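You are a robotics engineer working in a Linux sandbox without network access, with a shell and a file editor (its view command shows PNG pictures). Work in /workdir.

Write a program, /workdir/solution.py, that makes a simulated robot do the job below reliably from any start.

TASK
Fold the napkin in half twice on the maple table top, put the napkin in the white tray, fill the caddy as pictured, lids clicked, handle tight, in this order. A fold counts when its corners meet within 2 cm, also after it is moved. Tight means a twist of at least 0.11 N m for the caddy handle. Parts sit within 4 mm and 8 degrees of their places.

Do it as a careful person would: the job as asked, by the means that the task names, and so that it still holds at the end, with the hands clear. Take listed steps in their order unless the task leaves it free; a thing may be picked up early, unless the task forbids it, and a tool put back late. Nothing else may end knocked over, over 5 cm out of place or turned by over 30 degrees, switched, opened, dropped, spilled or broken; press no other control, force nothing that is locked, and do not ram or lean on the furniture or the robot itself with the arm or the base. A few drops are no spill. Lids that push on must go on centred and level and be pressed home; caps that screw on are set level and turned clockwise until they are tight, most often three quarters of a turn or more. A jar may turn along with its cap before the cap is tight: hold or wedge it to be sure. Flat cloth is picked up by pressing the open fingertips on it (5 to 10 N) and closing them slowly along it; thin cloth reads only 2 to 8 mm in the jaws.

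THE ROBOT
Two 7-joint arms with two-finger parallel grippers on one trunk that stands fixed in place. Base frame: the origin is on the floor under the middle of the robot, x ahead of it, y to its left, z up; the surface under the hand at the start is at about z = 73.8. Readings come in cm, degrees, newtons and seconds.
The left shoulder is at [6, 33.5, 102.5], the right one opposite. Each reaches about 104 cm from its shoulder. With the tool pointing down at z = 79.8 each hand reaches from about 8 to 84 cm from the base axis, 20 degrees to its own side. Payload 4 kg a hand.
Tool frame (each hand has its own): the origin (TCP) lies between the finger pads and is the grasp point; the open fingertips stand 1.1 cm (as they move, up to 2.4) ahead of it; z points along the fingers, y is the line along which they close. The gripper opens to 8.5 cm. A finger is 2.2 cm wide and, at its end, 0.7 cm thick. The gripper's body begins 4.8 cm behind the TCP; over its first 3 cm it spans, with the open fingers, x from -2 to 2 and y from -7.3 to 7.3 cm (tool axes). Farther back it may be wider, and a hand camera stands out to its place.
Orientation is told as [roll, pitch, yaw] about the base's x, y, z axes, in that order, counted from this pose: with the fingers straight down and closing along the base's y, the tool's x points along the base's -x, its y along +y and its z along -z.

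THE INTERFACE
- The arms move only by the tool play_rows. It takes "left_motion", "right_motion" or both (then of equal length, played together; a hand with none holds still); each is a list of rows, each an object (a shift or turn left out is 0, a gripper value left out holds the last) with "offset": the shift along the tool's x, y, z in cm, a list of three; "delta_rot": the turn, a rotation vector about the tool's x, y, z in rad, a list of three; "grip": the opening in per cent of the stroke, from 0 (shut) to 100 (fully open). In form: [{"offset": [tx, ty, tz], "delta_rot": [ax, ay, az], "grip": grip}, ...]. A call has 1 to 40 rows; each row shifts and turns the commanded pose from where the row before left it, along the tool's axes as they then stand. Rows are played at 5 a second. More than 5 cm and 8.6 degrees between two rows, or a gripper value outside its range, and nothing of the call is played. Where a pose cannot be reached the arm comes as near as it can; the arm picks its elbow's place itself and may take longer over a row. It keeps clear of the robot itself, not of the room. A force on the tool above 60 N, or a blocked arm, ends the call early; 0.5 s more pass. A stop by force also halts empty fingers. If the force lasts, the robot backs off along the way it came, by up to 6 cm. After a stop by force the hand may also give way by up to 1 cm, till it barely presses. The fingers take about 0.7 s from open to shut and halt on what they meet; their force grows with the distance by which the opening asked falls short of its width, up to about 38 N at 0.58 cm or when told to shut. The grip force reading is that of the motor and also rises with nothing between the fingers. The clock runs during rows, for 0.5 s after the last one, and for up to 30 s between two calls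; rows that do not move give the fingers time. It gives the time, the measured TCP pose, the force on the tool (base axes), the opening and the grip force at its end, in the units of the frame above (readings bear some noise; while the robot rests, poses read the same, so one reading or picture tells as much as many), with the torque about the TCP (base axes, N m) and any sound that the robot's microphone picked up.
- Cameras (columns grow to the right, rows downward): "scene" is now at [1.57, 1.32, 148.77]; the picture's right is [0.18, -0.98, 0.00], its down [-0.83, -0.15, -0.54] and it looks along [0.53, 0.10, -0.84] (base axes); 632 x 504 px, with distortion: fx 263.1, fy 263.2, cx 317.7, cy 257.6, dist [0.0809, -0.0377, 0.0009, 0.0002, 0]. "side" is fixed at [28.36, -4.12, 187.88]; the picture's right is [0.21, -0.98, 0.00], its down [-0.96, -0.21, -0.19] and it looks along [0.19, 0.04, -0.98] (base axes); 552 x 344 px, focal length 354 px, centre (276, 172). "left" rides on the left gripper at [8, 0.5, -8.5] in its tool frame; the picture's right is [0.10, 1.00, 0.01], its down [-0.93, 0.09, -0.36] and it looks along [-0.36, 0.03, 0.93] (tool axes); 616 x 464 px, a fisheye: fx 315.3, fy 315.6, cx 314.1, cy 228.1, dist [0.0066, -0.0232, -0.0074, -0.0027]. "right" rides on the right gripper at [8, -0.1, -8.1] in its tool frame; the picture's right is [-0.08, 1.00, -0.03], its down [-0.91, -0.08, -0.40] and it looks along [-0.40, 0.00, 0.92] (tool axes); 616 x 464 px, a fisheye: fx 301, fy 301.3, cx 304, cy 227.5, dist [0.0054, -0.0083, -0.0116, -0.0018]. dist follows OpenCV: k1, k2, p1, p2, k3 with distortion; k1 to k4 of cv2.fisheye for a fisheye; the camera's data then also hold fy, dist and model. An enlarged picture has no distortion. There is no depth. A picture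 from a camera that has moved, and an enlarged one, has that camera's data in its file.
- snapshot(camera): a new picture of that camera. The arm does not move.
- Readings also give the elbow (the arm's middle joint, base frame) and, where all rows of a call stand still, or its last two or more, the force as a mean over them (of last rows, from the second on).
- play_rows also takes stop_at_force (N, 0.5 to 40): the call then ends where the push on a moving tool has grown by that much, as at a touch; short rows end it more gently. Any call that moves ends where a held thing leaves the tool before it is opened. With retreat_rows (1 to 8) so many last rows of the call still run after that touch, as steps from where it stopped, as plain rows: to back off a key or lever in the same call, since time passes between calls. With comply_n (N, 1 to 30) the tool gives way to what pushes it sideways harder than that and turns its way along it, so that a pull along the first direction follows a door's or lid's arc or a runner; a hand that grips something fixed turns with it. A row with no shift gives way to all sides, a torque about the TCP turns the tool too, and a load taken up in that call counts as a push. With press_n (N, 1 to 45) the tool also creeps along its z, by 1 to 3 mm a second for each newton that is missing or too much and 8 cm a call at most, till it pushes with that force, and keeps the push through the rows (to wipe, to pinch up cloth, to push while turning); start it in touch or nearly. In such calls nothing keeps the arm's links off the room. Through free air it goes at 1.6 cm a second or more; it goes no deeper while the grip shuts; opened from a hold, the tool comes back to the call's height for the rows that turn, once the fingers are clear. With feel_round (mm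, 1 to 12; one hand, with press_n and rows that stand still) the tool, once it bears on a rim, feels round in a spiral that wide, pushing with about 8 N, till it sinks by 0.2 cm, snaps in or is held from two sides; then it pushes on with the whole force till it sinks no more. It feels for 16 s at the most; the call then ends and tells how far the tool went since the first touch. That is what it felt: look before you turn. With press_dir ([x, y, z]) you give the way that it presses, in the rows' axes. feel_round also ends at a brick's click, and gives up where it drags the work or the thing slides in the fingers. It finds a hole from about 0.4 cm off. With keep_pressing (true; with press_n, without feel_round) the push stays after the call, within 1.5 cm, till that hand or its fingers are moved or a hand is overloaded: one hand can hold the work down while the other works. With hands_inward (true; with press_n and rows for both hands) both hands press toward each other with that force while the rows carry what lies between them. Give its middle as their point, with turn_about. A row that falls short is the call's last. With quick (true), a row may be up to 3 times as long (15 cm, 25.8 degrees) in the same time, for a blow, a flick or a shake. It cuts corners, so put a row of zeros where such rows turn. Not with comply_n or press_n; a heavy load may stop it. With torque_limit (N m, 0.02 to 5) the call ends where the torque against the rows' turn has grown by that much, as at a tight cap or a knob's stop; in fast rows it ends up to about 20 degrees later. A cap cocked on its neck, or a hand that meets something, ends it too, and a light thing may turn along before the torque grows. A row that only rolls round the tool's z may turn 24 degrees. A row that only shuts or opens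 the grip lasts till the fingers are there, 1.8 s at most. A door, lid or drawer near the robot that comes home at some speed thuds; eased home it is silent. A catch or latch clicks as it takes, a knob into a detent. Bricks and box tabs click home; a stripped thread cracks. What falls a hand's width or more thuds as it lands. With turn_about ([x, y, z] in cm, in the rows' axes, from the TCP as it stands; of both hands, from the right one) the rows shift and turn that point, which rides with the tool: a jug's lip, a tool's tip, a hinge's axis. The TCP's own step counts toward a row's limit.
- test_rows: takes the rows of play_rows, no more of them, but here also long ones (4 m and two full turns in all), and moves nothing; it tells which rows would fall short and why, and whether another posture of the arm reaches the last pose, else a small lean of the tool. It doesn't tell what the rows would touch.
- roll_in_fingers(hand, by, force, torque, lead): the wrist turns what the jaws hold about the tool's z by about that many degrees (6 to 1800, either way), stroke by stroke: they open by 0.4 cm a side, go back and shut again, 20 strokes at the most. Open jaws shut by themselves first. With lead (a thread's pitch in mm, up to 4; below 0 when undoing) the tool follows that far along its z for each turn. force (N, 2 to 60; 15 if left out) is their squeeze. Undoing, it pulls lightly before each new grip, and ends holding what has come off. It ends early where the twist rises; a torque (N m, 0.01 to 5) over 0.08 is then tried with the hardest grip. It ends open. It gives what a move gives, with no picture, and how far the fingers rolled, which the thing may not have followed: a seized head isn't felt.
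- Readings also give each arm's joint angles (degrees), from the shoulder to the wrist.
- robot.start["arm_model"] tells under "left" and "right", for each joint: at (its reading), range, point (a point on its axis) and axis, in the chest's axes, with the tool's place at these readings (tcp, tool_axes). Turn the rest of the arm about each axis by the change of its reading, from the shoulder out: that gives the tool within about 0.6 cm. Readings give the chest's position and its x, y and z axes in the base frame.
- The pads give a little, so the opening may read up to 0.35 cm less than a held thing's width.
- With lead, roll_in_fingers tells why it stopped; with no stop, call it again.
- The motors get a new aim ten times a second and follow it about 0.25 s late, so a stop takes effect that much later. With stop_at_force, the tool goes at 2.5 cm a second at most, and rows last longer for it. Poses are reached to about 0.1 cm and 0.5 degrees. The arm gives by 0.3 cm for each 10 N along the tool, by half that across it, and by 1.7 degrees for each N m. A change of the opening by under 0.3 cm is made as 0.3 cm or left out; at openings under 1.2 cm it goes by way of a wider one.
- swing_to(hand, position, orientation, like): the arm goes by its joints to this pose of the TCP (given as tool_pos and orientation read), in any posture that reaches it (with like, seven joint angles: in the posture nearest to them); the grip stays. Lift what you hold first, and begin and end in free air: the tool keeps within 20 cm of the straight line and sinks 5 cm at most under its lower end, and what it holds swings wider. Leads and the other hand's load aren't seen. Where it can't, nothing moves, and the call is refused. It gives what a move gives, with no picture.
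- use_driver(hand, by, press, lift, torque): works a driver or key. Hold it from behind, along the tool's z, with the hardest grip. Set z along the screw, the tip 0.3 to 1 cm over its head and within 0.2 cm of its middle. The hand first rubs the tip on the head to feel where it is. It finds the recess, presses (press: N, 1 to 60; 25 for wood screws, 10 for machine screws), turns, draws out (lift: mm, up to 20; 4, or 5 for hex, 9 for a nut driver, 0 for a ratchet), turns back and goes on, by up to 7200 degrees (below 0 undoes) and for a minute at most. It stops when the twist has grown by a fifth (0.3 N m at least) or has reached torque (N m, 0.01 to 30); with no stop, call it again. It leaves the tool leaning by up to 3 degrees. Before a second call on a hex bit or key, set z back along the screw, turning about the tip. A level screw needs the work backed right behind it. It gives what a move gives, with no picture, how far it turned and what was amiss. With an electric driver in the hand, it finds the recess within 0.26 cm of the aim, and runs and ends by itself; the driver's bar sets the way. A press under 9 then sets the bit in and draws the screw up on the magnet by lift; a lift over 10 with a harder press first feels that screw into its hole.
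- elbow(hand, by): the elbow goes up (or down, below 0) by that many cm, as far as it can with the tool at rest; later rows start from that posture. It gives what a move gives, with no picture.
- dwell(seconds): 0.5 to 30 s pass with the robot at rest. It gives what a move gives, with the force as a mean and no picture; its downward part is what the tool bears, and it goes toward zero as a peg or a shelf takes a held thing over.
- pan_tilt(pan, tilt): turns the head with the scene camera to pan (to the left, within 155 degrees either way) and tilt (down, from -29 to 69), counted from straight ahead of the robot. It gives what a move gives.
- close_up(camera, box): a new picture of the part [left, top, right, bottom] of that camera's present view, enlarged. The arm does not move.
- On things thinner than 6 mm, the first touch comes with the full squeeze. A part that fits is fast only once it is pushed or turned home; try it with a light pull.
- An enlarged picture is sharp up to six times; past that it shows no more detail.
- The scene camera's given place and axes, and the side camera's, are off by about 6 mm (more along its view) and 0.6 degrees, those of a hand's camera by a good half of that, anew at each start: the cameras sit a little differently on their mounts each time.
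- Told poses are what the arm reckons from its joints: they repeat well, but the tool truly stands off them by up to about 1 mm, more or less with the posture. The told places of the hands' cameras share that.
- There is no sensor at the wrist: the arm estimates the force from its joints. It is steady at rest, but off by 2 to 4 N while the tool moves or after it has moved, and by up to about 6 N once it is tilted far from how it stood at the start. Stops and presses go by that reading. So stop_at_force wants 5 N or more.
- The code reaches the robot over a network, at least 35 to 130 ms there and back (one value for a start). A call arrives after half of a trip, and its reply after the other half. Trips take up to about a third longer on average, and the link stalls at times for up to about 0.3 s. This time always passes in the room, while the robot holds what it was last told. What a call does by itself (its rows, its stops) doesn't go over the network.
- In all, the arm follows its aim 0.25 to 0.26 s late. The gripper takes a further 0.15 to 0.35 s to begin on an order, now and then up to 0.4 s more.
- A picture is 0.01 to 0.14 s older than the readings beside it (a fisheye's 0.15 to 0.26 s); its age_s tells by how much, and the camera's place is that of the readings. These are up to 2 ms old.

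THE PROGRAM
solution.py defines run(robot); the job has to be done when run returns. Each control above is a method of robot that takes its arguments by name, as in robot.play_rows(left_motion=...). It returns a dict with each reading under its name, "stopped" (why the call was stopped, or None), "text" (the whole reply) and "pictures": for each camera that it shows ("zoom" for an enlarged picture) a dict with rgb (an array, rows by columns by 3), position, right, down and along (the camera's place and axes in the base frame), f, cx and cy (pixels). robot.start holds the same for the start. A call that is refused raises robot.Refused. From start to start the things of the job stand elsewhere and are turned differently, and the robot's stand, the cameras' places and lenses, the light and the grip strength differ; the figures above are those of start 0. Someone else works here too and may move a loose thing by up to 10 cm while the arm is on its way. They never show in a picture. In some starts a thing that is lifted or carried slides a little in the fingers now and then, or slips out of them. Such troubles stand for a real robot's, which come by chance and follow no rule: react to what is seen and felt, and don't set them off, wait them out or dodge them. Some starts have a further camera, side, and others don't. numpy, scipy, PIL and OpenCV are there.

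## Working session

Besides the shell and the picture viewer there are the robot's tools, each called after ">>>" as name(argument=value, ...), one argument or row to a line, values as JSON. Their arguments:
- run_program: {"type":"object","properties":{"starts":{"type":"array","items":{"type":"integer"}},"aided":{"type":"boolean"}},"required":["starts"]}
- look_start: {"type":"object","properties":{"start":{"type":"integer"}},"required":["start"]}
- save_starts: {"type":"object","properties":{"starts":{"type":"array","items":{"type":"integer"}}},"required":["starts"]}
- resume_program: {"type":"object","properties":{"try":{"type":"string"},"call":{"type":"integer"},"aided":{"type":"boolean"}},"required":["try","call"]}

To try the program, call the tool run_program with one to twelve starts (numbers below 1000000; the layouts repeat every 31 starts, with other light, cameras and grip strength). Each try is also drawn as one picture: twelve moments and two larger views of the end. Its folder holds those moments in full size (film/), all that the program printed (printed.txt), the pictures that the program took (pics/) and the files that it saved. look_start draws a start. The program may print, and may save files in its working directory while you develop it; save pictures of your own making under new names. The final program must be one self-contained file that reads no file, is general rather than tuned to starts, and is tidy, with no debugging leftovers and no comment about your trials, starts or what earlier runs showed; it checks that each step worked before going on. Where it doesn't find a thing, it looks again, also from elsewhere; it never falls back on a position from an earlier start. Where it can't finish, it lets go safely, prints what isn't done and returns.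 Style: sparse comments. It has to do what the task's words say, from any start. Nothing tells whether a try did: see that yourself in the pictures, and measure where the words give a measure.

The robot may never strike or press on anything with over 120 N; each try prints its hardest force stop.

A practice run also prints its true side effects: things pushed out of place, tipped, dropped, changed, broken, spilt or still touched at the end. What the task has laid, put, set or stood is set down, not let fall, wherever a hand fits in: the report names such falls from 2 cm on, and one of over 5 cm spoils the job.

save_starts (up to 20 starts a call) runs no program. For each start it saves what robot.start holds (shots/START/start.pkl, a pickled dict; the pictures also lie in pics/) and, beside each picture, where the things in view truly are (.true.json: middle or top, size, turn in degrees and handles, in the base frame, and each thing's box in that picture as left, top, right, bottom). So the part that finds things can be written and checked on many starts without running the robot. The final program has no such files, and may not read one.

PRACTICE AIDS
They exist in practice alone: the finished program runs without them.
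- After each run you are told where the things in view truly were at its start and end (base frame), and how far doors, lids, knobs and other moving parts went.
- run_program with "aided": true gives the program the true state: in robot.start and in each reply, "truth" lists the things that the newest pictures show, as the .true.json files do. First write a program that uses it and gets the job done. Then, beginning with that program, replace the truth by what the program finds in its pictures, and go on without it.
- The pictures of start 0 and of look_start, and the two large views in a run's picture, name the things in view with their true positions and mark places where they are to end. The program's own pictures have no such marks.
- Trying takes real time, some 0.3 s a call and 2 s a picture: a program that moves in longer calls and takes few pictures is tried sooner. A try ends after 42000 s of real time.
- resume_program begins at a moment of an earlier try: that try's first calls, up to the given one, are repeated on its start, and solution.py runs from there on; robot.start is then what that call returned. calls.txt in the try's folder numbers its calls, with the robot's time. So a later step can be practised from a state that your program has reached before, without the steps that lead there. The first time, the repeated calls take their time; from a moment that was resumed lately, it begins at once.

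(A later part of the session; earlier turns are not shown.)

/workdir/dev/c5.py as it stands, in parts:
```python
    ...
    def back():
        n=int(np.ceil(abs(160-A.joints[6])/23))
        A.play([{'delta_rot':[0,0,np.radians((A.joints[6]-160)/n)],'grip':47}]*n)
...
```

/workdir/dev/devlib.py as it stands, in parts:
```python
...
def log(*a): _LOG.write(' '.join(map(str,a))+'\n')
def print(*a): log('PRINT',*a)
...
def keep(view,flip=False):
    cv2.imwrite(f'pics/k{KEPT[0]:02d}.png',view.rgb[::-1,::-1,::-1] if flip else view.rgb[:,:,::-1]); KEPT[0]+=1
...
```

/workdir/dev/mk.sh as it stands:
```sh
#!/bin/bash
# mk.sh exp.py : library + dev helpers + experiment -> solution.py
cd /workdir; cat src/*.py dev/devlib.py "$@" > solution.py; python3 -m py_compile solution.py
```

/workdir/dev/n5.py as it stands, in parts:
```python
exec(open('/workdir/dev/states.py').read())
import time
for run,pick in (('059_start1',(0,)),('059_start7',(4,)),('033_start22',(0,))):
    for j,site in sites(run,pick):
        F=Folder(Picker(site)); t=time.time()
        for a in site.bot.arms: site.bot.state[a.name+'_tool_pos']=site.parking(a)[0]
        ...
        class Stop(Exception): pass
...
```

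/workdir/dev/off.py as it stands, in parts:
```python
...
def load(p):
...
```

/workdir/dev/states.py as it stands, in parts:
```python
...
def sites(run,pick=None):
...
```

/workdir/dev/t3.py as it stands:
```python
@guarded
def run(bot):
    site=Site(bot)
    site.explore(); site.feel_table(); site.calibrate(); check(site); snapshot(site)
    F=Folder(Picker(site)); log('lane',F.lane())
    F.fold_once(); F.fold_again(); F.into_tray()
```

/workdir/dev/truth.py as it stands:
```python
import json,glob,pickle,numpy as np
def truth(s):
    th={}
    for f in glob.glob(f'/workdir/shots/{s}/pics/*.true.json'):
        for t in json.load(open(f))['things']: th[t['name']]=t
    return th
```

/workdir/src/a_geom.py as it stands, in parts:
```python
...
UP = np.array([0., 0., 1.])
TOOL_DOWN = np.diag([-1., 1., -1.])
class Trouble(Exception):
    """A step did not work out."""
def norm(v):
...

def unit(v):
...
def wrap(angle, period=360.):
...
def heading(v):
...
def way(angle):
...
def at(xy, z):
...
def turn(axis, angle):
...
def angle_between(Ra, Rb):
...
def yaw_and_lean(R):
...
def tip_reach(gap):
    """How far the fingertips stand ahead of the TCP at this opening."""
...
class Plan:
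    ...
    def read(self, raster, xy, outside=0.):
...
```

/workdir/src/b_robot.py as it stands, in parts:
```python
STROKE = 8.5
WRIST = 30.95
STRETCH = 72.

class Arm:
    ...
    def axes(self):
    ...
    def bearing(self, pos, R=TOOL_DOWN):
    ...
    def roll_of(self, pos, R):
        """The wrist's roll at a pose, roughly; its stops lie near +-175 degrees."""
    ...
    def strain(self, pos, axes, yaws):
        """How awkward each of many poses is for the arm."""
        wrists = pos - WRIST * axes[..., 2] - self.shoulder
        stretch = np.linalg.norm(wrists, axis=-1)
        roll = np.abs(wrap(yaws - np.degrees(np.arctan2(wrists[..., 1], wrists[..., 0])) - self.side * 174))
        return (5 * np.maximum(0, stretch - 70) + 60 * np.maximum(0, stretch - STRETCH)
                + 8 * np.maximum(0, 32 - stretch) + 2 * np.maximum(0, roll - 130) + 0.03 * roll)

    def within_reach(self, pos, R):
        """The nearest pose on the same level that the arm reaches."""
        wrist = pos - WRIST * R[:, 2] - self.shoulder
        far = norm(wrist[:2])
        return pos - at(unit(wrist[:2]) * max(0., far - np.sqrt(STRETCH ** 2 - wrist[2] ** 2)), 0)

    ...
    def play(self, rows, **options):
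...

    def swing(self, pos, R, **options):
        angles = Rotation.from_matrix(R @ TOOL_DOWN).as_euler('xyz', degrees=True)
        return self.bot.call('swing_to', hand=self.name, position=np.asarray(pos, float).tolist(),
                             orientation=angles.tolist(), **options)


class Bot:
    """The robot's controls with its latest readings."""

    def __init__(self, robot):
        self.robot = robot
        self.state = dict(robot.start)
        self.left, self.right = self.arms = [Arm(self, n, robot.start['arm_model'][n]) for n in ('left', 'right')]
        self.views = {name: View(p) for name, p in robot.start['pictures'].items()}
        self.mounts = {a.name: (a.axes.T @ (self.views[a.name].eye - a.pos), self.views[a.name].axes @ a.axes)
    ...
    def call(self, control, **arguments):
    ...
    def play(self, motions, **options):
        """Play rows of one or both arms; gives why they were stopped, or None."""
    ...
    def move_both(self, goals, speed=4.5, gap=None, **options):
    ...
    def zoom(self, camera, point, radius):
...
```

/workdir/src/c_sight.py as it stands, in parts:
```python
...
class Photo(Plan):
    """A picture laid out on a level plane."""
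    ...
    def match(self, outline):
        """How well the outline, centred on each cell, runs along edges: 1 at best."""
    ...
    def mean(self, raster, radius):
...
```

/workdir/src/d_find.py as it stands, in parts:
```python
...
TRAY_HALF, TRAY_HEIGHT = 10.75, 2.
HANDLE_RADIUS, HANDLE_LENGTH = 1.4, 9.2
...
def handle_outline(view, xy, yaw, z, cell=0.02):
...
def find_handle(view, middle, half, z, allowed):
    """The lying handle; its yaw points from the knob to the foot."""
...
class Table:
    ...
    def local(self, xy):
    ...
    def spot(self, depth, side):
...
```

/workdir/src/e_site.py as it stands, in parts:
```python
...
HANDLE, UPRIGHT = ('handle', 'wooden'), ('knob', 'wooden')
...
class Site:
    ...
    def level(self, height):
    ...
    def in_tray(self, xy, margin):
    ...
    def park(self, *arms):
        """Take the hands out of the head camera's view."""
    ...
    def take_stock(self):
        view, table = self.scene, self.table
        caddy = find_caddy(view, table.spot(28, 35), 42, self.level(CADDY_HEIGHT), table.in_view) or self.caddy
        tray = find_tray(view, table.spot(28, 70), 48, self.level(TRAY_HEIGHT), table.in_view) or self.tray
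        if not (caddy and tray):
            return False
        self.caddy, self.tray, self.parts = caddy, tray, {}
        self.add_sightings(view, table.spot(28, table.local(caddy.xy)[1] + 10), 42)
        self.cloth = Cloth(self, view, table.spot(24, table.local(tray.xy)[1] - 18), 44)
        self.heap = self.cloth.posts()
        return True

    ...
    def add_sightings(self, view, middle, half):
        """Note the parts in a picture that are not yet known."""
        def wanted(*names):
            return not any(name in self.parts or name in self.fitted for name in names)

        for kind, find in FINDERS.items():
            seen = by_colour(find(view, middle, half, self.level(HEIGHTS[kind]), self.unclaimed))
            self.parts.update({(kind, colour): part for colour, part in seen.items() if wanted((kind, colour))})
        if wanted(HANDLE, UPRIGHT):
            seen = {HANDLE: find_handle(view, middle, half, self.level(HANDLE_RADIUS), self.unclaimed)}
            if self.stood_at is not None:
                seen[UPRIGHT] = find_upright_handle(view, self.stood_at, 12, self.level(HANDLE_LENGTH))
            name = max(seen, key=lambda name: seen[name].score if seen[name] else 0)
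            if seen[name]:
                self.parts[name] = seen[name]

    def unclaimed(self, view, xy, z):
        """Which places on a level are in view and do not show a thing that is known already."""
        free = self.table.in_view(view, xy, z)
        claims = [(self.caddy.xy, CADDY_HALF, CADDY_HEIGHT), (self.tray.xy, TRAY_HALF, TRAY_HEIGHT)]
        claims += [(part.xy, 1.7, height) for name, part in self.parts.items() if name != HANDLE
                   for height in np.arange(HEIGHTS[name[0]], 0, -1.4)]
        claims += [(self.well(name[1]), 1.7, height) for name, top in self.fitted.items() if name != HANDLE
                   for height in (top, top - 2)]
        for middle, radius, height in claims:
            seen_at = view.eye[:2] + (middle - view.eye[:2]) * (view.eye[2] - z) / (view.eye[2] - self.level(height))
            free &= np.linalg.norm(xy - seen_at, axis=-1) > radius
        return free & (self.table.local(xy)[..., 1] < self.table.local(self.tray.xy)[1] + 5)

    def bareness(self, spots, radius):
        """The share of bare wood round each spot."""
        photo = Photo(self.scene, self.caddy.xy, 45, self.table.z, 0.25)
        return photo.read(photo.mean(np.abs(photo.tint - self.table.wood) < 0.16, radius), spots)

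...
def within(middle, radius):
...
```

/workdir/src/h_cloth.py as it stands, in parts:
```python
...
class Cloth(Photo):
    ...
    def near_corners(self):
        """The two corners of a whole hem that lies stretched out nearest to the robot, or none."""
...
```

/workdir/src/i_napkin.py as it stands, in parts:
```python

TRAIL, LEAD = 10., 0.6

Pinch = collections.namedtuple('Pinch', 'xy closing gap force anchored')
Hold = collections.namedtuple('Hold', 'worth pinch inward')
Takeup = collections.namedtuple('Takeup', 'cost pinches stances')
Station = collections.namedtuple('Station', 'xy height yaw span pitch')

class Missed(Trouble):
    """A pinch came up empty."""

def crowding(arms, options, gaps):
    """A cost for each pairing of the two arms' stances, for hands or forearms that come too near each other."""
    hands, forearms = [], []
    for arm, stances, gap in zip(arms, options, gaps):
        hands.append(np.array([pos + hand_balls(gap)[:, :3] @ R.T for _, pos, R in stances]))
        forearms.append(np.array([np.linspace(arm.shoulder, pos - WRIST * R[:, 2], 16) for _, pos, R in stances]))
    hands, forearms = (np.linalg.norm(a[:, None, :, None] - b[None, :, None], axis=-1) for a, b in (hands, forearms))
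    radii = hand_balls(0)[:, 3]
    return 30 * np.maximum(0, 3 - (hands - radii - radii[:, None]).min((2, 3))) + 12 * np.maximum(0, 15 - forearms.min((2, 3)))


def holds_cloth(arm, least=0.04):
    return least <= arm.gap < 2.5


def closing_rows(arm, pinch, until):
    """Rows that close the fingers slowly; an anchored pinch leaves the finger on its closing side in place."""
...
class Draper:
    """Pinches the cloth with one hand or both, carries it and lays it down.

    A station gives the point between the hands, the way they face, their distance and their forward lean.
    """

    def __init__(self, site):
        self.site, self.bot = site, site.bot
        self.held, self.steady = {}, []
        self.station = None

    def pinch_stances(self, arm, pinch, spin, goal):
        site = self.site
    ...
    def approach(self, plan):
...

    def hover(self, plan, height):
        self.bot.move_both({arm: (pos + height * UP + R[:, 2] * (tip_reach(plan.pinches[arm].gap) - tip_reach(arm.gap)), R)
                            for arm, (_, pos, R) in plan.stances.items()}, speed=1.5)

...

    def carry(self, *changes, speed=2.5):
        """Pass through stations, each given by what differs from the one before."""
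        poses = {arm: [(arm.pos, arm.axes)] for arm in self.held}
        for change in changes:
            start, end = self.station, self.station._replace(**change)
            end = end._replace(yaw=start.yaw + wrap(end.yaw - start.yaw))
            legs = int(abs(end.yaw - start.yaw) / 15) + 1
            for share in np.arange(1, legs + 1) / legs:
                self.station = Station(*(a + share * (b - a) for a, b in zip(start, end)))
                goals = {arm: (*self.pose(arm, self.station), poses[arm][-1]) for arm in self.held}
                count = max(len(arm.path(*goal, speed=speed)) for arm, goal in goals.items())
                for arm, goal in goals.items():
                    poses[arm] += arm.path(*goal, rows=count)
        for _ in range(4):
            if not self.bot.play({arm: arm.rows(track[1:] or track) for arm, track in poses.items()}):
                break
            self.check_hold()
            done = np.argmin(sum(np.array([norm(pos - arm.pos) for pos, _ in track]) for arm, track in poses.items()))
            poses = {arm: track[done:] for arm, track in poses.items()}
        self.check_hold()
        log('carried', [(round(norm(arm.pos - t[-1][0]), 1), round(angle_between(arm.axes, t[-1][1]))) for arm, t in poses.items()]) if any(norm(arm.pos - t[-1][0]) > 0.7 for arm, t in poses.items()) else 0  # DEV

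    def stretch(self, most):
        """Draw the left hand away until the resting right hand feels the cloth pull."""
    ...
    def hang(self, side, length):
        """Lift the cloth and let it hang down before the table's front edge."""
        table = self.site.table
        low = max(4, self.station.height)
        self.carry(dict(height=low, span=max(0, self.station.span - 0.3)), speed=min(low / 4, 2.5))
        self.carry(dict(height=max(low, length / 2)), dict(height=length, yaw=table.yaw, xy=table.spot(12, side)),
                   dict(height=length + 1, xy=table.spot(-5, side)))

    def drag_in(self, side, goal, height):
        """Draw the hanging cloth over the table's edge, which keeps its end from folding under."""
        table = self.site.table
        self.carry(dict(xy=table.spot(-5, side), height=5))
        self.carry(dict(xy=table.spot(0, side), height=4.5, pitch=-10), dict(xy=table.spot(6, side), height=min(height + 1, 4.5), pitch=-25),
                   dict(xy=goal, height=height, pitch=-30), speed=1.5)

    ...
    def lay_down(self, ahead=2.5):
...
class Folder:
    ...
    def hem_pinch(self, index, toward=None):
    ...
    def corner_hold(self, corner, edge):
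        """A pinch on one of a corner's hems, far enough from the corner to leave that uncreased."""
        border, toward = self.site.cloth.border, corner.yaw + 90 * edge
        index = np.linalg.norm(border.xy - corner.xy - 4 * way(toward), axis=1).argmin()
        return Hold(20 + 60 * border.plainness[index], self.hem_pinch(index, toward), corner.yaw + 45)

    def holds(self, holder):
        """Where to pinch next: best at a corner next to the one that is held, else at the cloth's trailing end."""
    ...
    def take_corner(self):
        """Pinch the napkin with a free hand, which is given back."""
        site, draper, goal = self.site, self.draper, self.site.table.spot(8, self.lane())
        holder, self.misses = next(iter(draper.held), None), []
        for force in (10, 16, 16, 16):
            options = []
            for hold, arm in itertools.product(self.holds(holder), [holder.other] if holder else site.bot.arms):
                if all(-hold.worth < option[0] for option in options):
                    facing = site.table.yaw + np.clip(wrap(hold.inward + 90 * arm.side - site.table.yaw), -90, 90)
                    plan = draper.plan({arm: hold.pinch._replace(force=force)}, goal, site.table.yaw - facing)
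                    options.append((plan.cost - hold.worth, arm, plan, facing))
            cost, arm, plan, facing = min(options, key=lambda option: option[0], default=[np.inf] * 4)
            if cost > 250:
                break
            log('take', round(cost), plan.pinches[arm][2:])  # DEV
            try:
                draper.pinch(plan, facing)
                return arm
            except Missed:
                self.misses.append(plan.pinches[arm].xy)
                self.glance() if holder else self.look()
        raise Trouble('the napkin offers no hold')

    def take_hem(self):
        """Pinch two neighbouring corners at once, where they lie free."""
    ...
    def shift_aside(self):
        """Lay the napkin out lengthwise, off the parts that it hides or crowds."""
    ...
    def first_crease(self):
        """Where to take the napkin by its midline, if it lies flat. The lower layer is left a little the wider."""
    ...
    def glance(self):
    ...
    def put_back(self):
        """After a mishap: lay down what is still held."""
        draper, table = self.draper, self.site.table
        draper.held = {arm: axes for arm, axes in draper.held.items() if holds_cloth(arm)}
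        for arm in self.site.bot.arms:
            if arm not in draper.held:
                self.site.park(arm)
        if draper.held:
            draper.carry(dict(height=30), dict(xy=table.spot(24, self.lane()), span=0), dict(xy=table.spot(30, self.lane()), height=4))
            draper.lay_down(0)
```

```bash
cd /workdir && cat > dev/q2.py <<'E'
exec(open('/workdir/dev/states.py').read())
_f=fit_handle
OUT=[]
def fit_handle(view,xy,yaw,z):
    s=_f(view,xy,yaw,z)
    photo=Photo(view,s.xy,12,z,floor=0.2); m=photo.match(handle_outline(view,s.xy,s.yaw,z,0.05))
    v=photo.read(m,s.xy+np.outer([0,-4,-2.5,2.5,4],way(s.yaw)))
    if s.score>0.36: OUT.append((round(s.score,2),s.xy,v))
    return s
for run,pick in (('060_start1',(1,2,4,5)),('060_start25',(0,3)),('060_start2',(0,1)),('060_start7',(0,-3))):
    for j,site in sites(run,pick):
        seen=[]
        for sc,xy,v in sorted(OUT,key=lambda o:-o[0]):
            if all(norm(xy-p)>3 for p in seen): seen.append(xy); print(run,j,sc,site.table.local(xy).round(0),v.round(2))
        OUT.clear()
E
python3 dev/q2.py; sed -n '/^class Photo/,/^def snap/p' src/c_sight.py
```

```text
060_start1 1 0.48 [35.  7.] [ 0.52  0.05 -0.03  0.12 -0.01]
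060_start1 1 0.48 [ 9. 57.] [0.54 0.2  0.32 0.18 0.04]
060_start1 1 0.38 [28.  6.] [ 0.39 -0.11 -0.08  0.09 -0.12]
060_start1 2 0.5 [13. 57.] [0.51 0.16 0.32 0.25 0.19]
060_start1 2 0.42 [35.  7.] [ 0.41  0.04 -0.09  0.02 -0.06]
060_start1 2 0.37 [29.  6.] [ 0.38 -0.12  0.1  -0.12 -0.15]
060_start1 4 0.48 [35.  7.] [ 0.53  0.06 -0.05  0.11 -0.01]
060_start1 4 0.41 [31.  2.] [ 0.47 -0.04 -0.06 -0.06 -0.08]
060_start1 4 0.4 [53.  2.] [0.48 0.01 0.13 0.16 0.11]
060_start1 4 0.37 [29.  6.] [ 0.4  -0.12  0.08 -0.11 -0.16]
060_start1 5 0.45 [12. 57.] [0.44 0.26 0.24 0.34 0.26]
060_start1 5 0.42 [35.  7.] [ 0.5  -0.01  0.05 -0.16 -0.06]
060_start1 5 0.42 [15. 57.] [0.47 0.07 0.09 0.23 0.11]
060_start1 5 0.41 [31.  2.] [ 0.47 -0.05 -0.06 -0.05 -0.07]
060_start25 0 0.68 [46.  4.] [0.75 0.04 0.2  0.27 0.03]
060_start25 0 0.37 [38.  5.] [ 0.45  0.01 -0.01  0.04 -0.2 ]
060_start25 0 0.37 [18. 23.] [ 0.44 -0.07 -0.08  0.27  0.2 ]
060_start25 3 0.68 [46.  4.] [0.75 0.07 0.2  0.27 0.06]
060_start25 3 0.43 [ 8. 11.] [ 0.48 -0.17 -0.03  0.07 -0.11]
060_start25 3 0.41 [20. 62.] [0.47 0.29 0.27 0.35 0.18]
060_start25 3 0.36 [38.  5.] [ 0.47 -0.21  0.   -0.01  0.01]
060_start2 0 0.56 [37. 22.] [ 0.62  0.01  0.21  0.07 -0.06]
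060_start2 0 0.43 [33.  7.] [ 0.45 -0.13  0.01  0.17  0.03]
060_start2 0 0.4 [18. 10.] [ 0.43 -0.08  0.03  0.06  0.1 ]
060_start2 0 0.36 [32. 11.] [ 0.38 -0.12 -0.1  -0.    0.01]
060_start2 1 0.77 [ 6. 16.] [0.8  0.01 0.31 0.26 0.13]
060_start2 1 0.41 [18. 10.] [ 0.52 -0.07 -0.08 -0.17 -0.02]
060_start2 1 0.4 [32.  7.] [ 0.45 -0.13  0.05  0.09 -0.13]
060_start7 0 0.62 [23. 10.] [0.7  0.1  0.19 0.11 0.01]
060_start7 0 0.39 [41. 22.] [0.38 0.13 0.22 0.2  0.11]
060_start7 5 0.62 [23. 10.] [ 0.71  0.13  0.21  0.11 -0.02]
060_start7 5 0.4 [ 9. 16.] [ 0.43 -0.1  -0.03 -0.21 -0.17]
060_start7 5 0.4 [10. 10.] [ 0.48  0.   -0.12 -0.03 -0.03]
class Photo(Plan):
    """A picture laid out on a level plane."""

    def __init__(self, view, middle, half, z, cell=0.08, floor=0.3):
        super().__init__(middle, half, cell)
        self.rgb = view.sample(self.points(z))
        soft = cv2.GaussianBlur(self.rgb.astype(np.float32), (0, 0), 0.9)
        self.tint = tint(soft) - view.white
        logs = np.log(soft + 25)
        gx, gy = (cv2.Scharr(logs, cv2.CV_32F, *order) / (32 * cell) for order in ((1, 0), (0, 1)))
        power = (gx * gx + gy * gy).sum(2)
        self.busy = power / (power + floor ** 2)
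        self.edges = ((gx + 1j * gy) ** 2).sum(2) / (power + floor ** 2)

    def match(self, outline):
        """How well the outline, centred on each cell, runs along edges: 1 at best."""
        return sum(self.gather(part(self.edges), outline.points, part(outline.normals ** 2))
                   for part in (np.real, np.imag))

    def gather(self, raster, offsets, weights=1.):
        """The raster's weighted mean at these offsets from each cell."""
        cells = np.round(np.ravel(offsets) / self.cell)
        n = int(max(np.abs(cells.real).max(), np.abs(cells.imag).max()))
        kernel = np.zeros((2 * n + 1, 2 * n + 1), np.float32)
        np.add.at(kernel, (cells.imag.astype(int) + n, cells.real.astype(int) + n), weights / len(cells))
        return cv2.filter2D(raster.astype(np.float32), -1, kernel, borderType=cv2.BORDER_CONSTANT)

    def mean(self, raster, radius):
        kernel = self.disc(radius).astype(np.float32)
        return cv2.filter2D(raster.astype(np.float32), -1, kernel / kernel.sum())

    def peaks(self, score, least, count, apart=2.):
        score, found = score.astype(np.float32), []
        while len(found) < count:
            _, best, _, cell = cv2.minMaxLoc(score)
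            if best < least:
                break
            found.append((self.to_xy(cell), cell[::-1], best))
            cv2.circle(score, cell, int(apart / self.cell), -9, -1)
        return found
```

```bash
cd /workdir && python3 - <<'E'
import re
def sub(path,a,b,n=1):
    s=open(path).read(); assert s.count(a)>=1,(path,a); open(path,'w').write(s.replace(a,b) if n==0 else s.replace(a,b,n))
open('dev/ed.py','w').write('''def sub(path,a,b,n=1):
    path='/workdir/src/'+[f for f in __import__('os').listdir('/workdir/src') if f.startswith(path)][0] if len(path)==1 else path
    s=open(path).read(); assert s.count(a)>=1,(path,a); open(path,'w').write(s.replace(a,b) if n==0 else s.replace(a,b,n))
def swap(path,first,after,new):
    """replace from `first` up to (not including) `after`"""
    path='/workdir/src/'+[f for f in __import__('os').listdir('/workdir/src') if f.startswith(path)][0] if len(path)==1 else path
    s=open(path).read(); i=s.index(first); j=s.index(after,i) if after else len(s); open(path,'w').write(s[:i]+new+s[j:])
''')
exec(open('dev/ed.py').read())
# handle memory
sub('e','''        self.caddy, self.tray, self.parts = caddy, tray, {}
''','''        known = self.parts.get(HANDLE)
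        handle = known and find_handle(view, known.xy, 2, self.level(HANDLE_RADIUS), within(known.xy, 2))
        self.caddy, self.tray, self.parts = caddy, tray, {HANDLE: handle} if handle and known.score > 0.5 else {}
        self.parts = {name: part._replace(score=known.score) for name, part in self.parts.items()}
''')
sub('e','''        self.caddy, self.tray, self.parts = caddy, tray, {HANDLE: handle} if handle and known.score > 0.5 else {}
        self.parts = {name: part._replace(score=known.score) for name, part in self.parts.items()}
''','''        self.caddy, self.tray = caddy, tray
        self.parts = {HANDLE: handle._replace(score=known.score)} if handle and known.score > 0.5 else {}
''')
sub('e','''(self.tray.xy, TRAY_HALF, TRAY_HEIGHT)]''','''(self.tray.xy, TRAY_HALF, TRAY_HEIGHT)]''')
sub('e','''self.level(HANDLE_RADIUS), self.unclaimed)}''','''self.level(HANDLE_RADIUS), self.off_tray)}''')
sub('e','''    def bareness(self''','''    def off_tray(self, view, xy, z):
        """A strip of wood between the tray and the napkin can look like the handle."""
        return self.unclaimed(view, xy, z) & ~self.in_tray(xy, 4.)

    def bareness(self''')
# wrist bend + posture
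sub('b','''WRIST = 30.95
''','''UPPER_ARM, FOREARM, WRIST = 42.1, 31.5, 30.95
''')
swap('b','''        roll = np.abs(wrap(yaws - np.degrees''','''    def within_reach''','''        bearing = np.arctan2(wrists[..., 1], wrists[..., 0])
        roll = np.abs(wrap(yaws - np.degrees(bearing) - self.side * 174))
        crook = np.arccos(np.clip((stretch ** 2 + FOREARM ** 2 - UPPER_ARM ** 2) / (2 * stretch * FOREARM), -1, 1))
        slope = np.arcsin(wrists[..., 2] / stretch) - crook
        forearm = np.stack([np.cos(slope) * np.cos(bearing), np.cos(slope) * np.sin(bearing), np.sin(slope)], -1)
        bend = np.degrees(np.arccos(np.clip((forearm * axes[..., 2]).sum(-1), -1, 1)))
        return (5 * np.maximum(0, stretch - 70) + 60 * np.maximum(0, stretch - STRETCH) + 8 * np.maximum(0, 32 - stretch)
                + 2 * np.maximum(0, roll - 130) + 0.03 * roll + 6 * np.maximum(0, bend - 108))

''')
swap('b','''    def swing(self''','''class Bot''','''    def swing(self, pos, R):
        """Go to a pose by the joints, into the posture with the elbow up."""
        angles = Rotation.from_matrix(R @ TOOL_DOWN).as_euler('xyz', degrees=True)
        posture = [-self.side * self.bearing(pos, R), 30, 0, 70, 0, 80, -self.side * self.roll_of(pos, R)]
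        self.bot.call('swing_to', hand=self.name, position=pos.tolist(), orientation=angles.tolist(), like=posture)


''')
E
grep -n "swing(" src/*.py; cat > dev/q1.py <<'E'
exec(open('/workdir/dev/off.py').read())
import re,glob
rows=[]
for f in glob.glob('/workdir/runs/060*/log.txt'):
    for l in open(f):
        for h,p,o,j in re.findall(r'([LR]) (\[[^]]*\]) (\[[^]]*\]) F\[[^]]*\] g\S+ j(\[[^]]*\])',l):
            p,o,j=map(lambda x:np.array(eval(x)),(p,o,j))
            R=Rotation.from_euler('xyz',o,degrees=True).as_matrix()@TOOL_DOWN
            w=p-30.95*R[:,2]-[6,33.5*(1 if h=='L' else -1),102.5]; st=norm(w)
            crook=np.arccos(np.clip((st**2+FOREARM**2-UPPER_ARM**2)/(2*st*FOREARM),-1,1)); sl=np.arcsin(w[2]/st)-crook; b=np.arctan2(w[1],w[0])
            rows.append((np.degrees(np.arccos(np.array([np.cos(sl)*np.cos(b),np.cos(sl)*np.sin(b),np.sin(sl)])@R[:,2])),abs(j[5])))
r=np.array(rows); m=r[:,1]>100; print(len(r),m.sum(),np.percentile(r[m,1]-r[m,0],[0,10,50,90,100]), (r[:,1]>114).sum())
E
python3 dev/q1.py
```

```text
src/b_robot.py:102:    def swing(self, pos, R):
src/e_site.py:139:            arm.swing(arm.within_reach(at(pos, max(pos[2], self.level(34))), R), R)
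1208 95 [-1.9  -0.36  0.4  13.07 62.29] 22
```

```bash
cd /workdir && python3 - <<'E'
exec(open('dev/ed.py').read())
sub('i','TRAIL, LEAD = 10., 0.6','TRAIL = 10.')
sub('i',"'xy height yaw span pitch')","'xy height yaw span pitch tilt')")
sub('i','''def crowding(''','''class Slipped(Trouble):
    """A hand lost the cloth."""


def crowding(''')
sub('i','''def holds_cloth(arm, least=0.04):
    return least <= arm.gap < 2.5''','''def holds_cloth(arm):
    return 0.08 <= arm.gap < 2.5''')
sub('i','''    A station gives the point between the hands, the way they face, their distance and their forward lean.
''','''    A station gives the point between the hands, the way they face, their distance, their forward lean
    and how much higher the left one is.
''')
swap('i','''    def hover(self, plan''','''    def carry(self''','''    def hover(self, plan, heights):
        goals = {arm: (pos + height * UP + R[:, 2] * (tip_reach(plan.pinches[arm].gap) - tip_reach(arm.gap)), R)
                 for (arm, (_, pos, R)), height in zip(plan.stances.items(), np.resize(heights, 2))}
        self.bot.move_both(goals, speed=1.5)

    def pleat(self, plan, gaps):
        """Press the fingertips on the cloth and close them slowly to these openings."""
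        self.hover(plan, 0.5)
        force = max(pinch.force for pinch in plan.pinches.values())
        for _ in range(5):
            motions = {arm: closing_rows(arm, pinch, gap) for (arm, pinch), gap in zip(plan.pinches.items(), gaps)}
            if not self.bot.play(motions, press_n=force):
                break

    def pinch(self, plan, facing=None):
        """Take hold of the topmost layer."""
        self.approach(plan)
        self.pleat(plan, (0., 0.))
        self.hold(plan, facing)

    def gather(self, plan):
        """Take hold of both layers of the strip.

        On the open side they are pushed up into a ridge and gripped at its crest, so that neither slides on the other.
        """
        self.approach(plan)
        for gaps, heights, grips in (((4., 4.), (0.2, 1.2), [95, 95]), ((0., 4.), (1.4, 2.2), [35, 24, 18, 12, 6, 0, 0])):
            self.pleat(plan, gaps)
            self.hover(plan, heights)
            ridge(self.site)  # DEV
            self.bot.right.play([{'grip': grip} for grip in grips])
        self.hold(plan)

    def hold(self, plan, facing=None):
        log('pinched', round(plan.cost), [(arm.name, self.site.table.local(p.xy).round(1).tolist(), arm.gap) for arm, p in plan.pinches.items()])  # DEV
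        if not all(holds_cloth(arm) for arm in plan.stances):
            self.let_go(plan.stances)
            raise Missed('the fingers did not catch the napkin')
        self.steady = list(self.held)
        self.take_station([*self.held, *plan.stances], facing)
        self.held.update({arm: turn(UP, -self.station.yaw) @ arm.axes for arm in plan.stances})

    def take_station(self, arms, facing):
        tips = np.array([arm.tip for arm in self.bot.arms if arm in arms]) - self.site.table.z * UP
        middle, across = tips.mean(0), tips[0] - tips[-1]
        yaw = heading(across) - 90 if len(tips) == 2 else facing
        self.station = Station(middle[:2], middle[2], yaw, norm(across[:2]), 0., across[2])

    def check_hold(self):
        empty = [arm for arm in self.held if not holds_cloth(arm)]
        if empty:
            log('slipped', [arm.name for arm in empty])  # DEV
            self.let_go(empty)
            raise Slipped('the napkin slipped out of the fingers')

    def pose(self, arm, station):
        site = self.site
        xy = station.xy + arm.side * station.span / 2 * way(station.yaw + 90)
        posts = site.posts(['napkin'])
        below = posts[np.linalg.norm(posts[:, :2] - xy, axis=1) < posts[:, 2] + 1.8, 3]
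        height = max([station.height + arm.side * station.tilt / 2, *below + 1.2])
        pitches = np.arange(-40, 62, 2)
        yaw = site.table.yaw if arm in self.steady else station.yaw
        poses = [yaw_and_lean(turn(UP, yaw) @ turn([0, -1, 0], pitch) @ self.held[arm]) for pitch in pitches]
        stances = site.stances(arm, at(xy, site.level(height)), tip_reach(0), *map(np.array, zip(*poses)), 0, ['napkin'])
        return stances[np.argmin([s.cost for s in stances] + 1.5 * np.abs(pitches - station.pitch))][1:]

''')
swap('i','''        self.check_hold()
        log('carried\'''','''    def stretch(''','''        self.check_hold()
        log('carried', [(arm.name, round(norm(arm.pos - t[-1][0]), 1), round(angle_between(arm.axes, t[-1][1]))) for arm, t in poses.items()]) if any(norm(arm.pos - t[-1][0]) > 1.5 for arm, t in poses.items()) else 0  # DEV
        if any(norm(arm.pos - track[-1][0]) > 5 for arm, track in poses.items()):
            self.take_station(self.held, self.station.yaw)
            raise Trouble('the arms cannot carry the napkin that way')

''')
swap('i','''        self.station = self.station._replace(xy=(left.tip + right.tip)''','''    def lay_down(''','''        self.station = self.station._replace(xy=(left.tip + right.tip)[:2] / 2, span=norm((left.tip - right.tip)[:2]))

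    def hang(self, side, length, depth=-5):
        """Lift the cloth and let it hang down before the table's front edge."""
        table, start = self.site.table, self.station
        low = max(start.height, 4 + abs(start.tilt) / 2)
        swung = bool(self.steady) * 0.6 * wrap(table.yaw - start.yaw)
        self.carry(dict(height=low, span=max(0, start.span - 0.3)), speed=1)
        self.carry(dict(height=max(low, length / 2), yaw=start.yaw + swung, tilt=0.7 * start.tilt),
                   dict(height=length, yaw=table.yaw, xy=table.spot(12, side), tilt=0),
                   dict(height=length + 1, xy=table.spot(depth, side)))

    def drag_in(self, side, depth, height):
        """Draw the hanging cloth over the table's edge, which keeps its end from folding under."""
        table = self.site.table
        self.carry(dict(xy=table.spot(-5, side), height=5))
        self.carry(dict(xy=table.spot(0, side), height=4.5, pitch=-10),
                   dict(xy=table.spot(6, side), height=min(height + 1, 4.5), pitch=-25),
                   dict(xy=table.spot(depth, side), height=height, pitch=-30), speed=1.5)

    def let_go(self, arms, ahead=0.):
        arms = list(arms)
        self.held = {arm: axes for arm, axes in self.held.items() if arm not in arms}
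        self.bot.play({arm: [{'grip': min(100, 35 + 12 * arm.gap)}, {}] for arm in arms})
        for step, speed in ((at(ahead * way(self.station.yaw if ahead else 0), 2), 1), (8 * UP, 2.5)):
            self.bot.move_both({arm: (arm.within_reach(arm.pos + step, arm.axes), None) for arm in arms}, speed=speed)
        self.site.park(*arms)
        if self.held:
            self.take_station(self.held, self.station.yaw)

''')
sub('i','Pinch(xy, heading(end - xy) + 90, 4.5, 10, False)','Pinch(xy, heading(end - xy) + 90, 5.4, 14, False)')
swap('i','''    def hem_pinch(self''','''    def holds(self''','''    def hem_holds(self):
        border = self.site.cloth.border
        plainness = ndimage.minimum_filter1d(border.plainness, 3, mode='wrap')
        return [Hold(30 * plain - 5, Pinch(xy + 0.85 * way(yaw + 90), yaw, 5.6, 14, False), yaw + 90)
                for xy, yaw, plain in zip(border.xy, border.yaw, plainness) if plain > 0.55]

    def corner_hold(self, corner, edge):
        """A pinch on one of a corner's hems, far enough from the corner to leave that uncreased."""
        border, toward = self.site.cloth.border, corner.yaw + 90 * edge
        xy = corner.xy + 3.6 * way(toward) + 0.85 * way(corner.yaw + 90 * (1 - edge))
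        plainness = border.plainness[np.linalg.norm(border.xy - xy - 0.5 * way(toward), axis=1).argmin()]
        return Hold(20 + 60 * plainness, Pinch(xy, toward, 4.7, 14, True), corner.yaw + 45)

''')
swap('i','''        cloth, border = self.site.cloth, self.site.cloth.border
        plain =''','''            hold = self.corner_hold(corner, edge)''','''        holds = self.tips() + self.hem_holds()
        for corner, edge in itertools.product(self.site.cloth.corners, (0, 1)):
''')
sub('i','''        """Pinch the napkin with a free hand, which is given back."""''','''        """Pinch the napkin with a free hand."""''')
sub('i','for force in (10, 16, 16, 16):','for force in (14, 17, 17, 17):')
sub('i','''            try:
                draper.pinch(plan, facing)
                return arm
''','''            if holder and not self.misses:
                draper.carry(dict(xy=draper.station.xy + 2.5 * unit(plan.pinches[arm].xy - draper.station.xy)))
            try:
                return draper.pinch(plan, facing)
''')
swap('i','''    def drape(self''','''    def shift_aside(''','''    def draw_in(self, side, depth, height):
        """Pull the napkin on along the lane until all of it is on the table."""
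        table = self.site.table
        for _ in range(5):
            self.glance()
            tail = table.local(self.site.cloth.spots)[:, 0].min()
            if tail > 2.5:
                break
            pull = 4 - tail if tail > 1 else 5
            depth, height = min(depth + pull, 31), height + max(0, depth + pull - 31) / 0.7
            self.draper.carry(dict(xy=table.spot(depth, side), height=height), speed=1.5)

    def trail(self, first, last):
        """Let the napkin hang from one hand and lay its lower end out along the lane."""
        table, lane = self.site.table, self.lane()
        self.draper.hang(lane + first, 44, 3)
        self.draper.carry(dict(xy=table.spot(14, lane + 0.6 * first + 0.4 * last), height=30),
                          dict(xy=table.spot(30, lane + last), height=22, pitch=-10), speed=2)
        self.draw_in(lane + last, 30, 22)

    def drape(self):
        """Let the napkin hang taut between both hands and lay it out along the lane."""
        draper, lane = self.draper, self.lane()
        draper.hang(lane - 14 + draper.station.span / 2, 33)
        draper.stretch(31)
        draper.drag_in(lane, 28, 3)
        self.draw_in(lane, 28, 3)

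''')
sub('i','self.drape(*min(','self.trail(*min(')
swap('i','''        draper, arm = self.draper, self.site.bot.left
        if not self.take_hem():''','''    def first_crease(''','''        draper = self.draper
        if not self.take_hem():
            self.take_corner()
        for turns_left in range(5, -1, -1):
            if len(draper.held) == 2:
                with contextlib.suppress(Slipped):
                    self.drape()
            if len(draper.held) == 1:
                self.trail(*next(iter(draper.held)).side * np.array([-4, 7]))
            if not draper.held or not turns_left or len(draper.held) == 2 and self.site.cloth.near_corners():
                break
            if len(draper.held) == 2:
                draper.let_go(list(draper.held)[:1])
            self.take_corner()
        if draper.held:
            draper.lay_down()

''')
sub('i','''if it lies flat. The lower layer is left a little the wider."""''','''if it lies flat."""''')
sub('i','''                back = heading(a - b) + 90
                plan = self.plan(*(Pinch(xy + LEAD / 2 * way(back), back, 4., 10, False) for xy in (a, b)))''','''                plan = self.plan(*(Pinch(xy, heading(a - b) + 90, 4.6, 14, False) for xy in (a, b)))''')
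sub('i','np.percentile(edges, 1) + 4,','np.percentile(edges, 1) + 2.6,')
sub('i','heading(a - b) + 90, 8., 8, False)','heading(a - b) + 90, 8.1, 9, False)')
sub('i','draper.drag_in(lane, self.site.table.spot(18.5, lane), 1.5)','draper.drag_in(lane, 18.5, 1.5)')
swap('i','''    def put_back(self''',None,'''    def put_back(self):
        """After a mishap: lay down what is still held."""
        draper, table = self.draper, self.site.table
        if len(draper.held) == 2:
            draper.let_go([min(draper.held, key=lambda arm: arm.tip[2])])
        if draper.held:
            with contextlib.suppress(Slipped):
                self.trail(0, 0)
                draper.lay_down()
''')
sub('i','''        draper, table = self.draper, self.site.table
        if len(draper.held) == 2:
            draper.let_go([min''','''        draper = self.draper
        if len(draper.held) == 2:
            draper.let_go([min''')
open('dev/devlib.py','a').write('''def ridge(site):
    if SPY.truth: keep(site.bot.zoom('scene',(site.bot.left.tip+site.bot.right.tip)/2,14))
''')
E
sed -n '/def second_crease/,/def fold(/p' src/i_napkin.py; dev/mk.sh dev/t3.py && python3 dev/n5.py
```

```text
    def second_crease(self):
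        """Where to take the strip by its middle: the left hand at the crease, the right at the open side."""
        cloth = self.site.cloth
        middle, yaw, _, width = cloth.box()
        yaw = self.site.table.yaw + 90 + wrap(yaw - self.site.table.yaw - 90, 180)
        along, across = ((cloth.spots - middle) @ way(yaw + np.array([0, 90]))).T
        edges = across[np.abs(along) < 4]
        a, b = (middle + spun((along[np.abs(across - 0.75 * offset) < 1.5].mean(), offset), yaw)
                for offset in (np.percentile(edges, 1) + 2.6, np.percentile(edges, 99) - 2.5))
        return self.plan(*(Pinch(xy, heading(a - b) + 90, 8.1, 9, False) for xy in (a, b)))

    def fold(self):
take -74 (4.7, 14, True)
   cost 0 [('right', array([32.53, 37.  ]), 0)]
    059_start1 0 0.2
creases [[np.float64(0.96), np.float64(0.97), np.float64(1.0)], [np.float64(1.0), np.float64(1.0), np.float64(1.01)]] [-72, -69]
   cost 4 [('left', array([14.05, 59.81]), 0), ('right', array([14.83, 29.78]), 0)]
    059_start7 4 1.3
take -11 (5.6, 14, False)
   cost 1 [('left', array([26.15, 43.51]), 0)]
    033_start22 0 0.2
```

>>> run_program(
  starts=[2,7,10,25],
  aided=true,
)

```text
start 2: the program ran to its end; ended at 324 s after 168 calls; force stops 0; side effects: none; picture: runs/061_start2/film.png
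truly, at the start (base frame, cm): napkin middle [61.0, 0.1, 77.2], its own corners [[48.8, 4.3, 74.8], [56.3, 0.8, 74.8], [73.1, 1.4, 74.8], [55.2, 0.4, 80.4]], 21% lying open; maple table top top [68.7, 38.9, 74.8], turned -83.0 degrees; tray top [66.0, 29.1, 75.2], turned -122.0 degrees; sprinkle caddy middle [68.1, -23.0, 76.6], turned -84.0 degrees; pink sprinkle shaker middle [45.2, -22.7, 77.8], turned -102.0 degrees; blue sprinkle shaker middle [57.3, -37.1, 77.8], turned -180.0 degrees; yellow sprinkle shaker middle [72.4, -34.2, 77.8], turned -162.0 degrees; purple sprinkle shaker middle [53.8, -32.0, 77.8], turned 42.0 degrees; pink shaker lid middle [62.8, -41.1, 75.5], turned 45.0 degrees; blue shaker lid middle [51.3, -41.9, 75.5], turned -72.0 degrees; yellow shaker lid middle [79.3, -39.9, 75.5], turned -125.0 degrees; purple shaker lid middle [58.6, -12.7, 75.5], turned 17.0 degrees; caddy handle middle [77.9, -22.4, 76.2], turned 101.0 degrees; white tray middle [66.0, 29.1, 75.8], turned -122.0 degrees; white pack middle [45.2, 42.4, 75.8], turned -113.0 degrees
truly, at the end (base frame, cm): napkin middle [65.6, 28.7, 75.9], its own corners [[65.2, 18.7, 76.0], [66.9, 20.3, 76.2], [68.7, 17.0, 75.2], [68.5, 18.0, 76.2]], 26% lying open; maple table top top [68.7, 38.9, 74.8], turned -83.0 degrees; tray top [66.0, 29.1, 75.2], turned -122.0 degrees; sprinkle caddy middle [68.1, -23.0, 76.6], turned -84.0 degrees; pink sprinkle shaker middle [45.2, -22.7, 77.8], turned -102.0 degrees; blue sprinkle shaker middle [57.3, -37.1, 77.8], turned -180.0 degrees; yellow sprinkle shaker middle [72.4, -34.2, 77.8], turned -162.0 degrees; purple sprinkle shaker middle [53.8, -32.0, 77.8], turned 42.0 degrees; pink shaker lid middle [62.8, -41.1, 75.5], turned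 45.0 degrees; blue shaker lid middle [51.3, -41.9, 75.5], turned -72.0 degrees; yellow shaker lid middle [79.3, -39.9, 75.5], turned -125.0 degrees; purple shaker lid middle [55.5, -24.7, 75.5], turned 56.0 degrees; caddy handle middle [77.9, -22.4, 76.2], turned 101.0 degrees; pink pack middle [44.7, 57.2, 75.8], turned -81.0 degrees; white pack middle [45.2, 42.4, 75.8], turned -113.0 degrees; pink pretzel box left front ear middle [40.6, 70.8, 74.9], turned to -0.0 degrees (shut 90.0, open 0.0)
truly, parts that move: pink pretzel box left front ear turns from 90 (shut) to 0 (open) degrees: -0 at the start, -0 to -0 on the way, -0 at the end

start 7: the program ran to its end; ended at 361 s after 197 calls; force stops 0; side effects: none; picture: runs/061_start7/film.png
truly, at the start (base frame, cm): napkin middle [51.6, 0.9, 75.3], its own corners [[44.0, 11.2, 75.2], [44.4, 5.6, 73.3], [61.8, -7.8, 73.3], [48.9, 2.7, 75.0]], 23% lying open; maple table top top [65.0, 37.3, 73.3], turned -93.0 degrees; tray top [61.5, 28.5, 73.7], turned -57.0 degrees; sprinkle caddy middle [59.4, -24.5, 75.1], turned -103.0 degrees; pink sprinkle shaker middle [33.2, -23.0, 76.3], turned -107.0 degrees; blue sprinkle shaker middle [36.9, -40.7, 76.3], turned -66.0 degrees; yellow sprinkle shaker middle [33.8, -36.5, 76.3], turned 166.0 degrees; purple sprinkle shaker middle [48.8, -21.0, 76.3], turned -17.0 degrees; pink shaker lid middle [44.5, -4.2, 74.0], turned 157.0 degrees; blue shaker lid middle [65.8, -37.0, 74.0], turned -99.0 degrees; yellow shaker lid middle [33.3, -4.0, 74.0], turned -162.0 degrees; purple shaker lid middle [41.9, -18.9, 74.0], turned -175.0 degrees; caddy handle middle [48.9, -36.0, 74.7], turned 99.0 degrees; white tray middle [61.5, 28.5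, 74.3], turned -57.0 degrees; caddy leaflet middle [79.5, -12.4, 86.5], turned -91.0 degrees
truly, at the end (base frame, cm): napkin middle [61.1, 28.1, 74.3], its own corners [[56.0, 18.0, 75.0], [59.6, 17.8, 73.8], [59.6, 18.3, 74.0], [58.3, 17.1, 73.8]], 26% lying open; maple table top top [65.0, 37.3, 73.3], turned -93.0 degrees; tray top [61.5, 28.5, 73.7], turned -57.0 degrees; sprinkle caddy middle [59.4, -24.5, 75.1], turned -103.0 degrees; pink sprinkle shaker middle [33.2, -23.0, 76.3], turned -107.0 degrees; blue sprinkle shaker middle [36.9, -40.7, 76.3], turned -66.0 degrees; yellow sprinkle shaker middle [33.8, -36.5, 76.3], turned 166.0 degrees; purple sprinkle shaker middle [48.8, -21.0, 76.3], turned -17.0 degrees; pink shaker lid middle [40.8, -26.1, 74.0], turned 177.0 degrees; blue shaker lid middle [65.8, -37.0, 74.0], turned -99.0 degrees; yellow shaker lid middle [57.0, -39.1, 74.0], turned 144.0 degrees; purple shaker lid middle [41.2, -34.2, 74.0], turned 175.0 degrees; caddy handle middle [48.9, -36.0, 74.7], turned 99.0 degrees; white pack middle [41.0, 50.6, 74.3], turned -107.0 degrees; pink pack middle [44.5, 59.5, 74.3], turned -91.0 degrees; blue pack middle [55.5, 47.8, 74.3], turned -141.0 degrees

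start 10: the program ran to its end; ended at 938 s after 404 calls; force stops 0; side effects: none; picture: runs/061_start10/film.png
truly, at the start (base frame, cm): napkin middle [68.8, -8.8, 75.2], its own corners [[61.9, 1.9, 75.1], [64.6, -6.7, 73.2], [78.7, -19.7, 73.2], [65.1, -6.8, 75.2]], 23% lying open; maple table top top [83.1, 25.6, 73.2], turned -96.0 degrees; tray top [60.8, 21.1, 73.6], turned -92.0 degrees; sprinkle caddy middle [69.2, -35.9, 75.0], turned -104.0 degrees; pink sprinkle shaker middle [61.4, -45.9, 76.2], turned -124.0 degrees; blue sprinkle shaker middle [56.6, -35.7, 76.2], turned 127.0 degrees; yellow sprinkle shaker middle [75.1, -51.6, 76.2], turned 141.0 degrees; purple sprinkle shaker middle [54.7, -18.9, 76.2], turned 3.0 degrees; pink shaker lid middle [59.6, -29.8, 73.9], turned -126.0 degrees; blue shaker lid middle [47.3, -36.3, 73.9], turned 156.0 degrees; yellow shaker lid middle [44.3, -48.3, 73.9], turned -97.0 degrees; purple shaker lid middle [56.1, -50.3, 73.9], turned 48.0 degrees; caddy handle middle [66.8, -53.4, 74.6], turned -138.0 degrees; white tray middle [60.8, 21.1, 74.2], turned -92.0 degrees
truly, at the end (base frame, cm): napkin middle [64.7, -9.6, 73.5], its own corners [[51.9, 7.8, 73.2], [47.7, -18.0, 73.2], [75.4, -17.6, 75.4], [76.8, 0.8, 75.5]], 74% lying open; maple table top top [83.1, 25.6, 73.2], turned -96.0 degrees; tray top [60.8, 21.1, 73.6], turned -92.0 degrees; sprinkle caddy middle [69.2, -35.9, 75.0], turned -104.0 degrees; pink sprinkle shaker middle [61.4, -45.9, 76.2], turned -124.0 degrees; blue sprinkle shaker middle [56.6, -35.7, 76.2], turned 127.0 degrees; yellow sprinkle shaker middle [75.1, -51.6, 76.2], turned 141.0 degrees; purple sprinkle shaker middle [50.6, -44.0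, 76.2], turned -16.0 degrees; pink shaker lid middle [59.6, -29.8, 73.9], turned -126.0 degrees; blue shaker lid middle [47.3, -36.3, 73.9], turned 156.0 degrees; yellow shaker lid middle [44.3, -48.3, 73.9], turned -97.0 degrees; purple shaker lid middle [56.1, -50.3, 73.9], turned 48.0 degrees; caddy handle middle [66.8, -53.4, 74.6], turned -138.0 degrees; white pack middle [58.4, 43.1, 74.2], turned -96.0 degrees; pink pack middle [63.8, 48.8, 74.2], turned -94.0 degrees; pink pretzel box left front ear middle [62.9, 63.0, 73.3], turned to -0.0 degrees (shut 90.0, open 0.0)
truly, parts that move: pink pretzel box left front ear turns from 90 (shut) to 0 (open) degrees: -0 at the start, -0 to -0 on the way, -0 at the end

start 25: the program ran to its end; ended at 359 s after 193 calls; force stops 0; side effects: none; picture: runs/061_start25/film.png
truly, at the start (base frame, cm): napkin middle [69.4, 0.8, 76.4], its own corners [[61.2, 11.2, 76.5], [64.7, 2.5, 74.4], [81.5, -6.9, 74.4], [66.6, 1.4, 74.6]], 24% lying open; maple table top top [74.7, 38.1, 74.3], turned -88.0 degrees; tray top [57.7, 28.6, 74.7], turned -103.0 degrees; sprinkle caddy middle [69.8, -22.6, 76.1], turned -88.0 degrees; pink sprinkle shaker middle [58.1, -33.7, 77.3], turned 103.0 degrees; blue sprinkle shaker middle [74.8, -35.1, 77.3], turned -36.0 degrees; yellow sprinkle shaker middle [56.5, -19.1, 77.3], turned 103.0 degrees; purple sprinkle shaker middle [63.5, -42.0, 77.3], turned -84.0 degrees; pink shaker lid middle [54.5, -39.3, 75.0], turned 60.0 degrees; blue shaker lid middle [49.3, -6.8, 75.0], turned 97.0 degrees; yellow shaker lid middle [46.8, -27.5, 75.0], turned 123.0 degrees; purple shaker lid middle [46.4, -13.9, 75.0], turned 161.0 degrees; caddy handle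 middle [88.5, -41.1, 75.7], turned -16.0 degrees; white tray middle [57.7, 28.6, 75.3], turned -103.0 degrees; white pack middle [56.5, 47.1, 75.3], turned -110.0 degrees
truly, at the end (base frame, cm): napkin middle [57.5, 29.1, 75.4], its own corners [[62.4, 18.8, 74.8], [64.2, 22.1, 74.9], [64.2, 22.4, 75.0], [64.5, 20.4, 74.8]], 25% lying open; maple table top top [74.7, 38.1, 74.3], turned -88.0 degrees; tray top [57.7, 28.6, 74.7], turned -103.0 degrees; sprinkle caddy middle [69.8, -22.6, 76.1], turned -88.0 degrees; pink sprinkle shaker middle [58.1, -33.7, 77.3], turned 103.0 degrees; blue sprinkle shaker middle [74.8, -35.1, 77.3], turned -36.0 degrees; yellow sprinkle shaker middle [50.1, -33.6, 77.3], turned 93.0 degrees; purple sprinkle shaker middle [63.5, -42.0, 77.3], turned -84.0 degrees; pink shaker lid middle [54.5, -39.3, 75.0], turned 60.0 degrees; blue shaker lid middle [54.8, -26.4, 75.0], turned 127.0 degrees; yellow shaker lid middle [46.8, -27.5, 75.0], turned 123.0 degrees; purple shaker lid middle [67.2, -35.0, 75.0], turned 171.0 degrees; caddy handle middle [88.5, -41.1, 75.7], turned -16.0 degrees; pink pack middle [52.1, 58.1, 75.3], turned -86.0 degrees; white pack middle [56.5, 47.1, 75.3], turned -110.0 degrees; pink pretzel box left front ear middle [49.0, 71.9, 74.4], turned to -0.0 degrees (shut 90.0, open 0.0)
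truly, parts that move: pink pretzel box left front ear turns from 90 (shut) to 0 (open) degrees: -0 at the start, -0 to -0 on the way, -0 at the end
```

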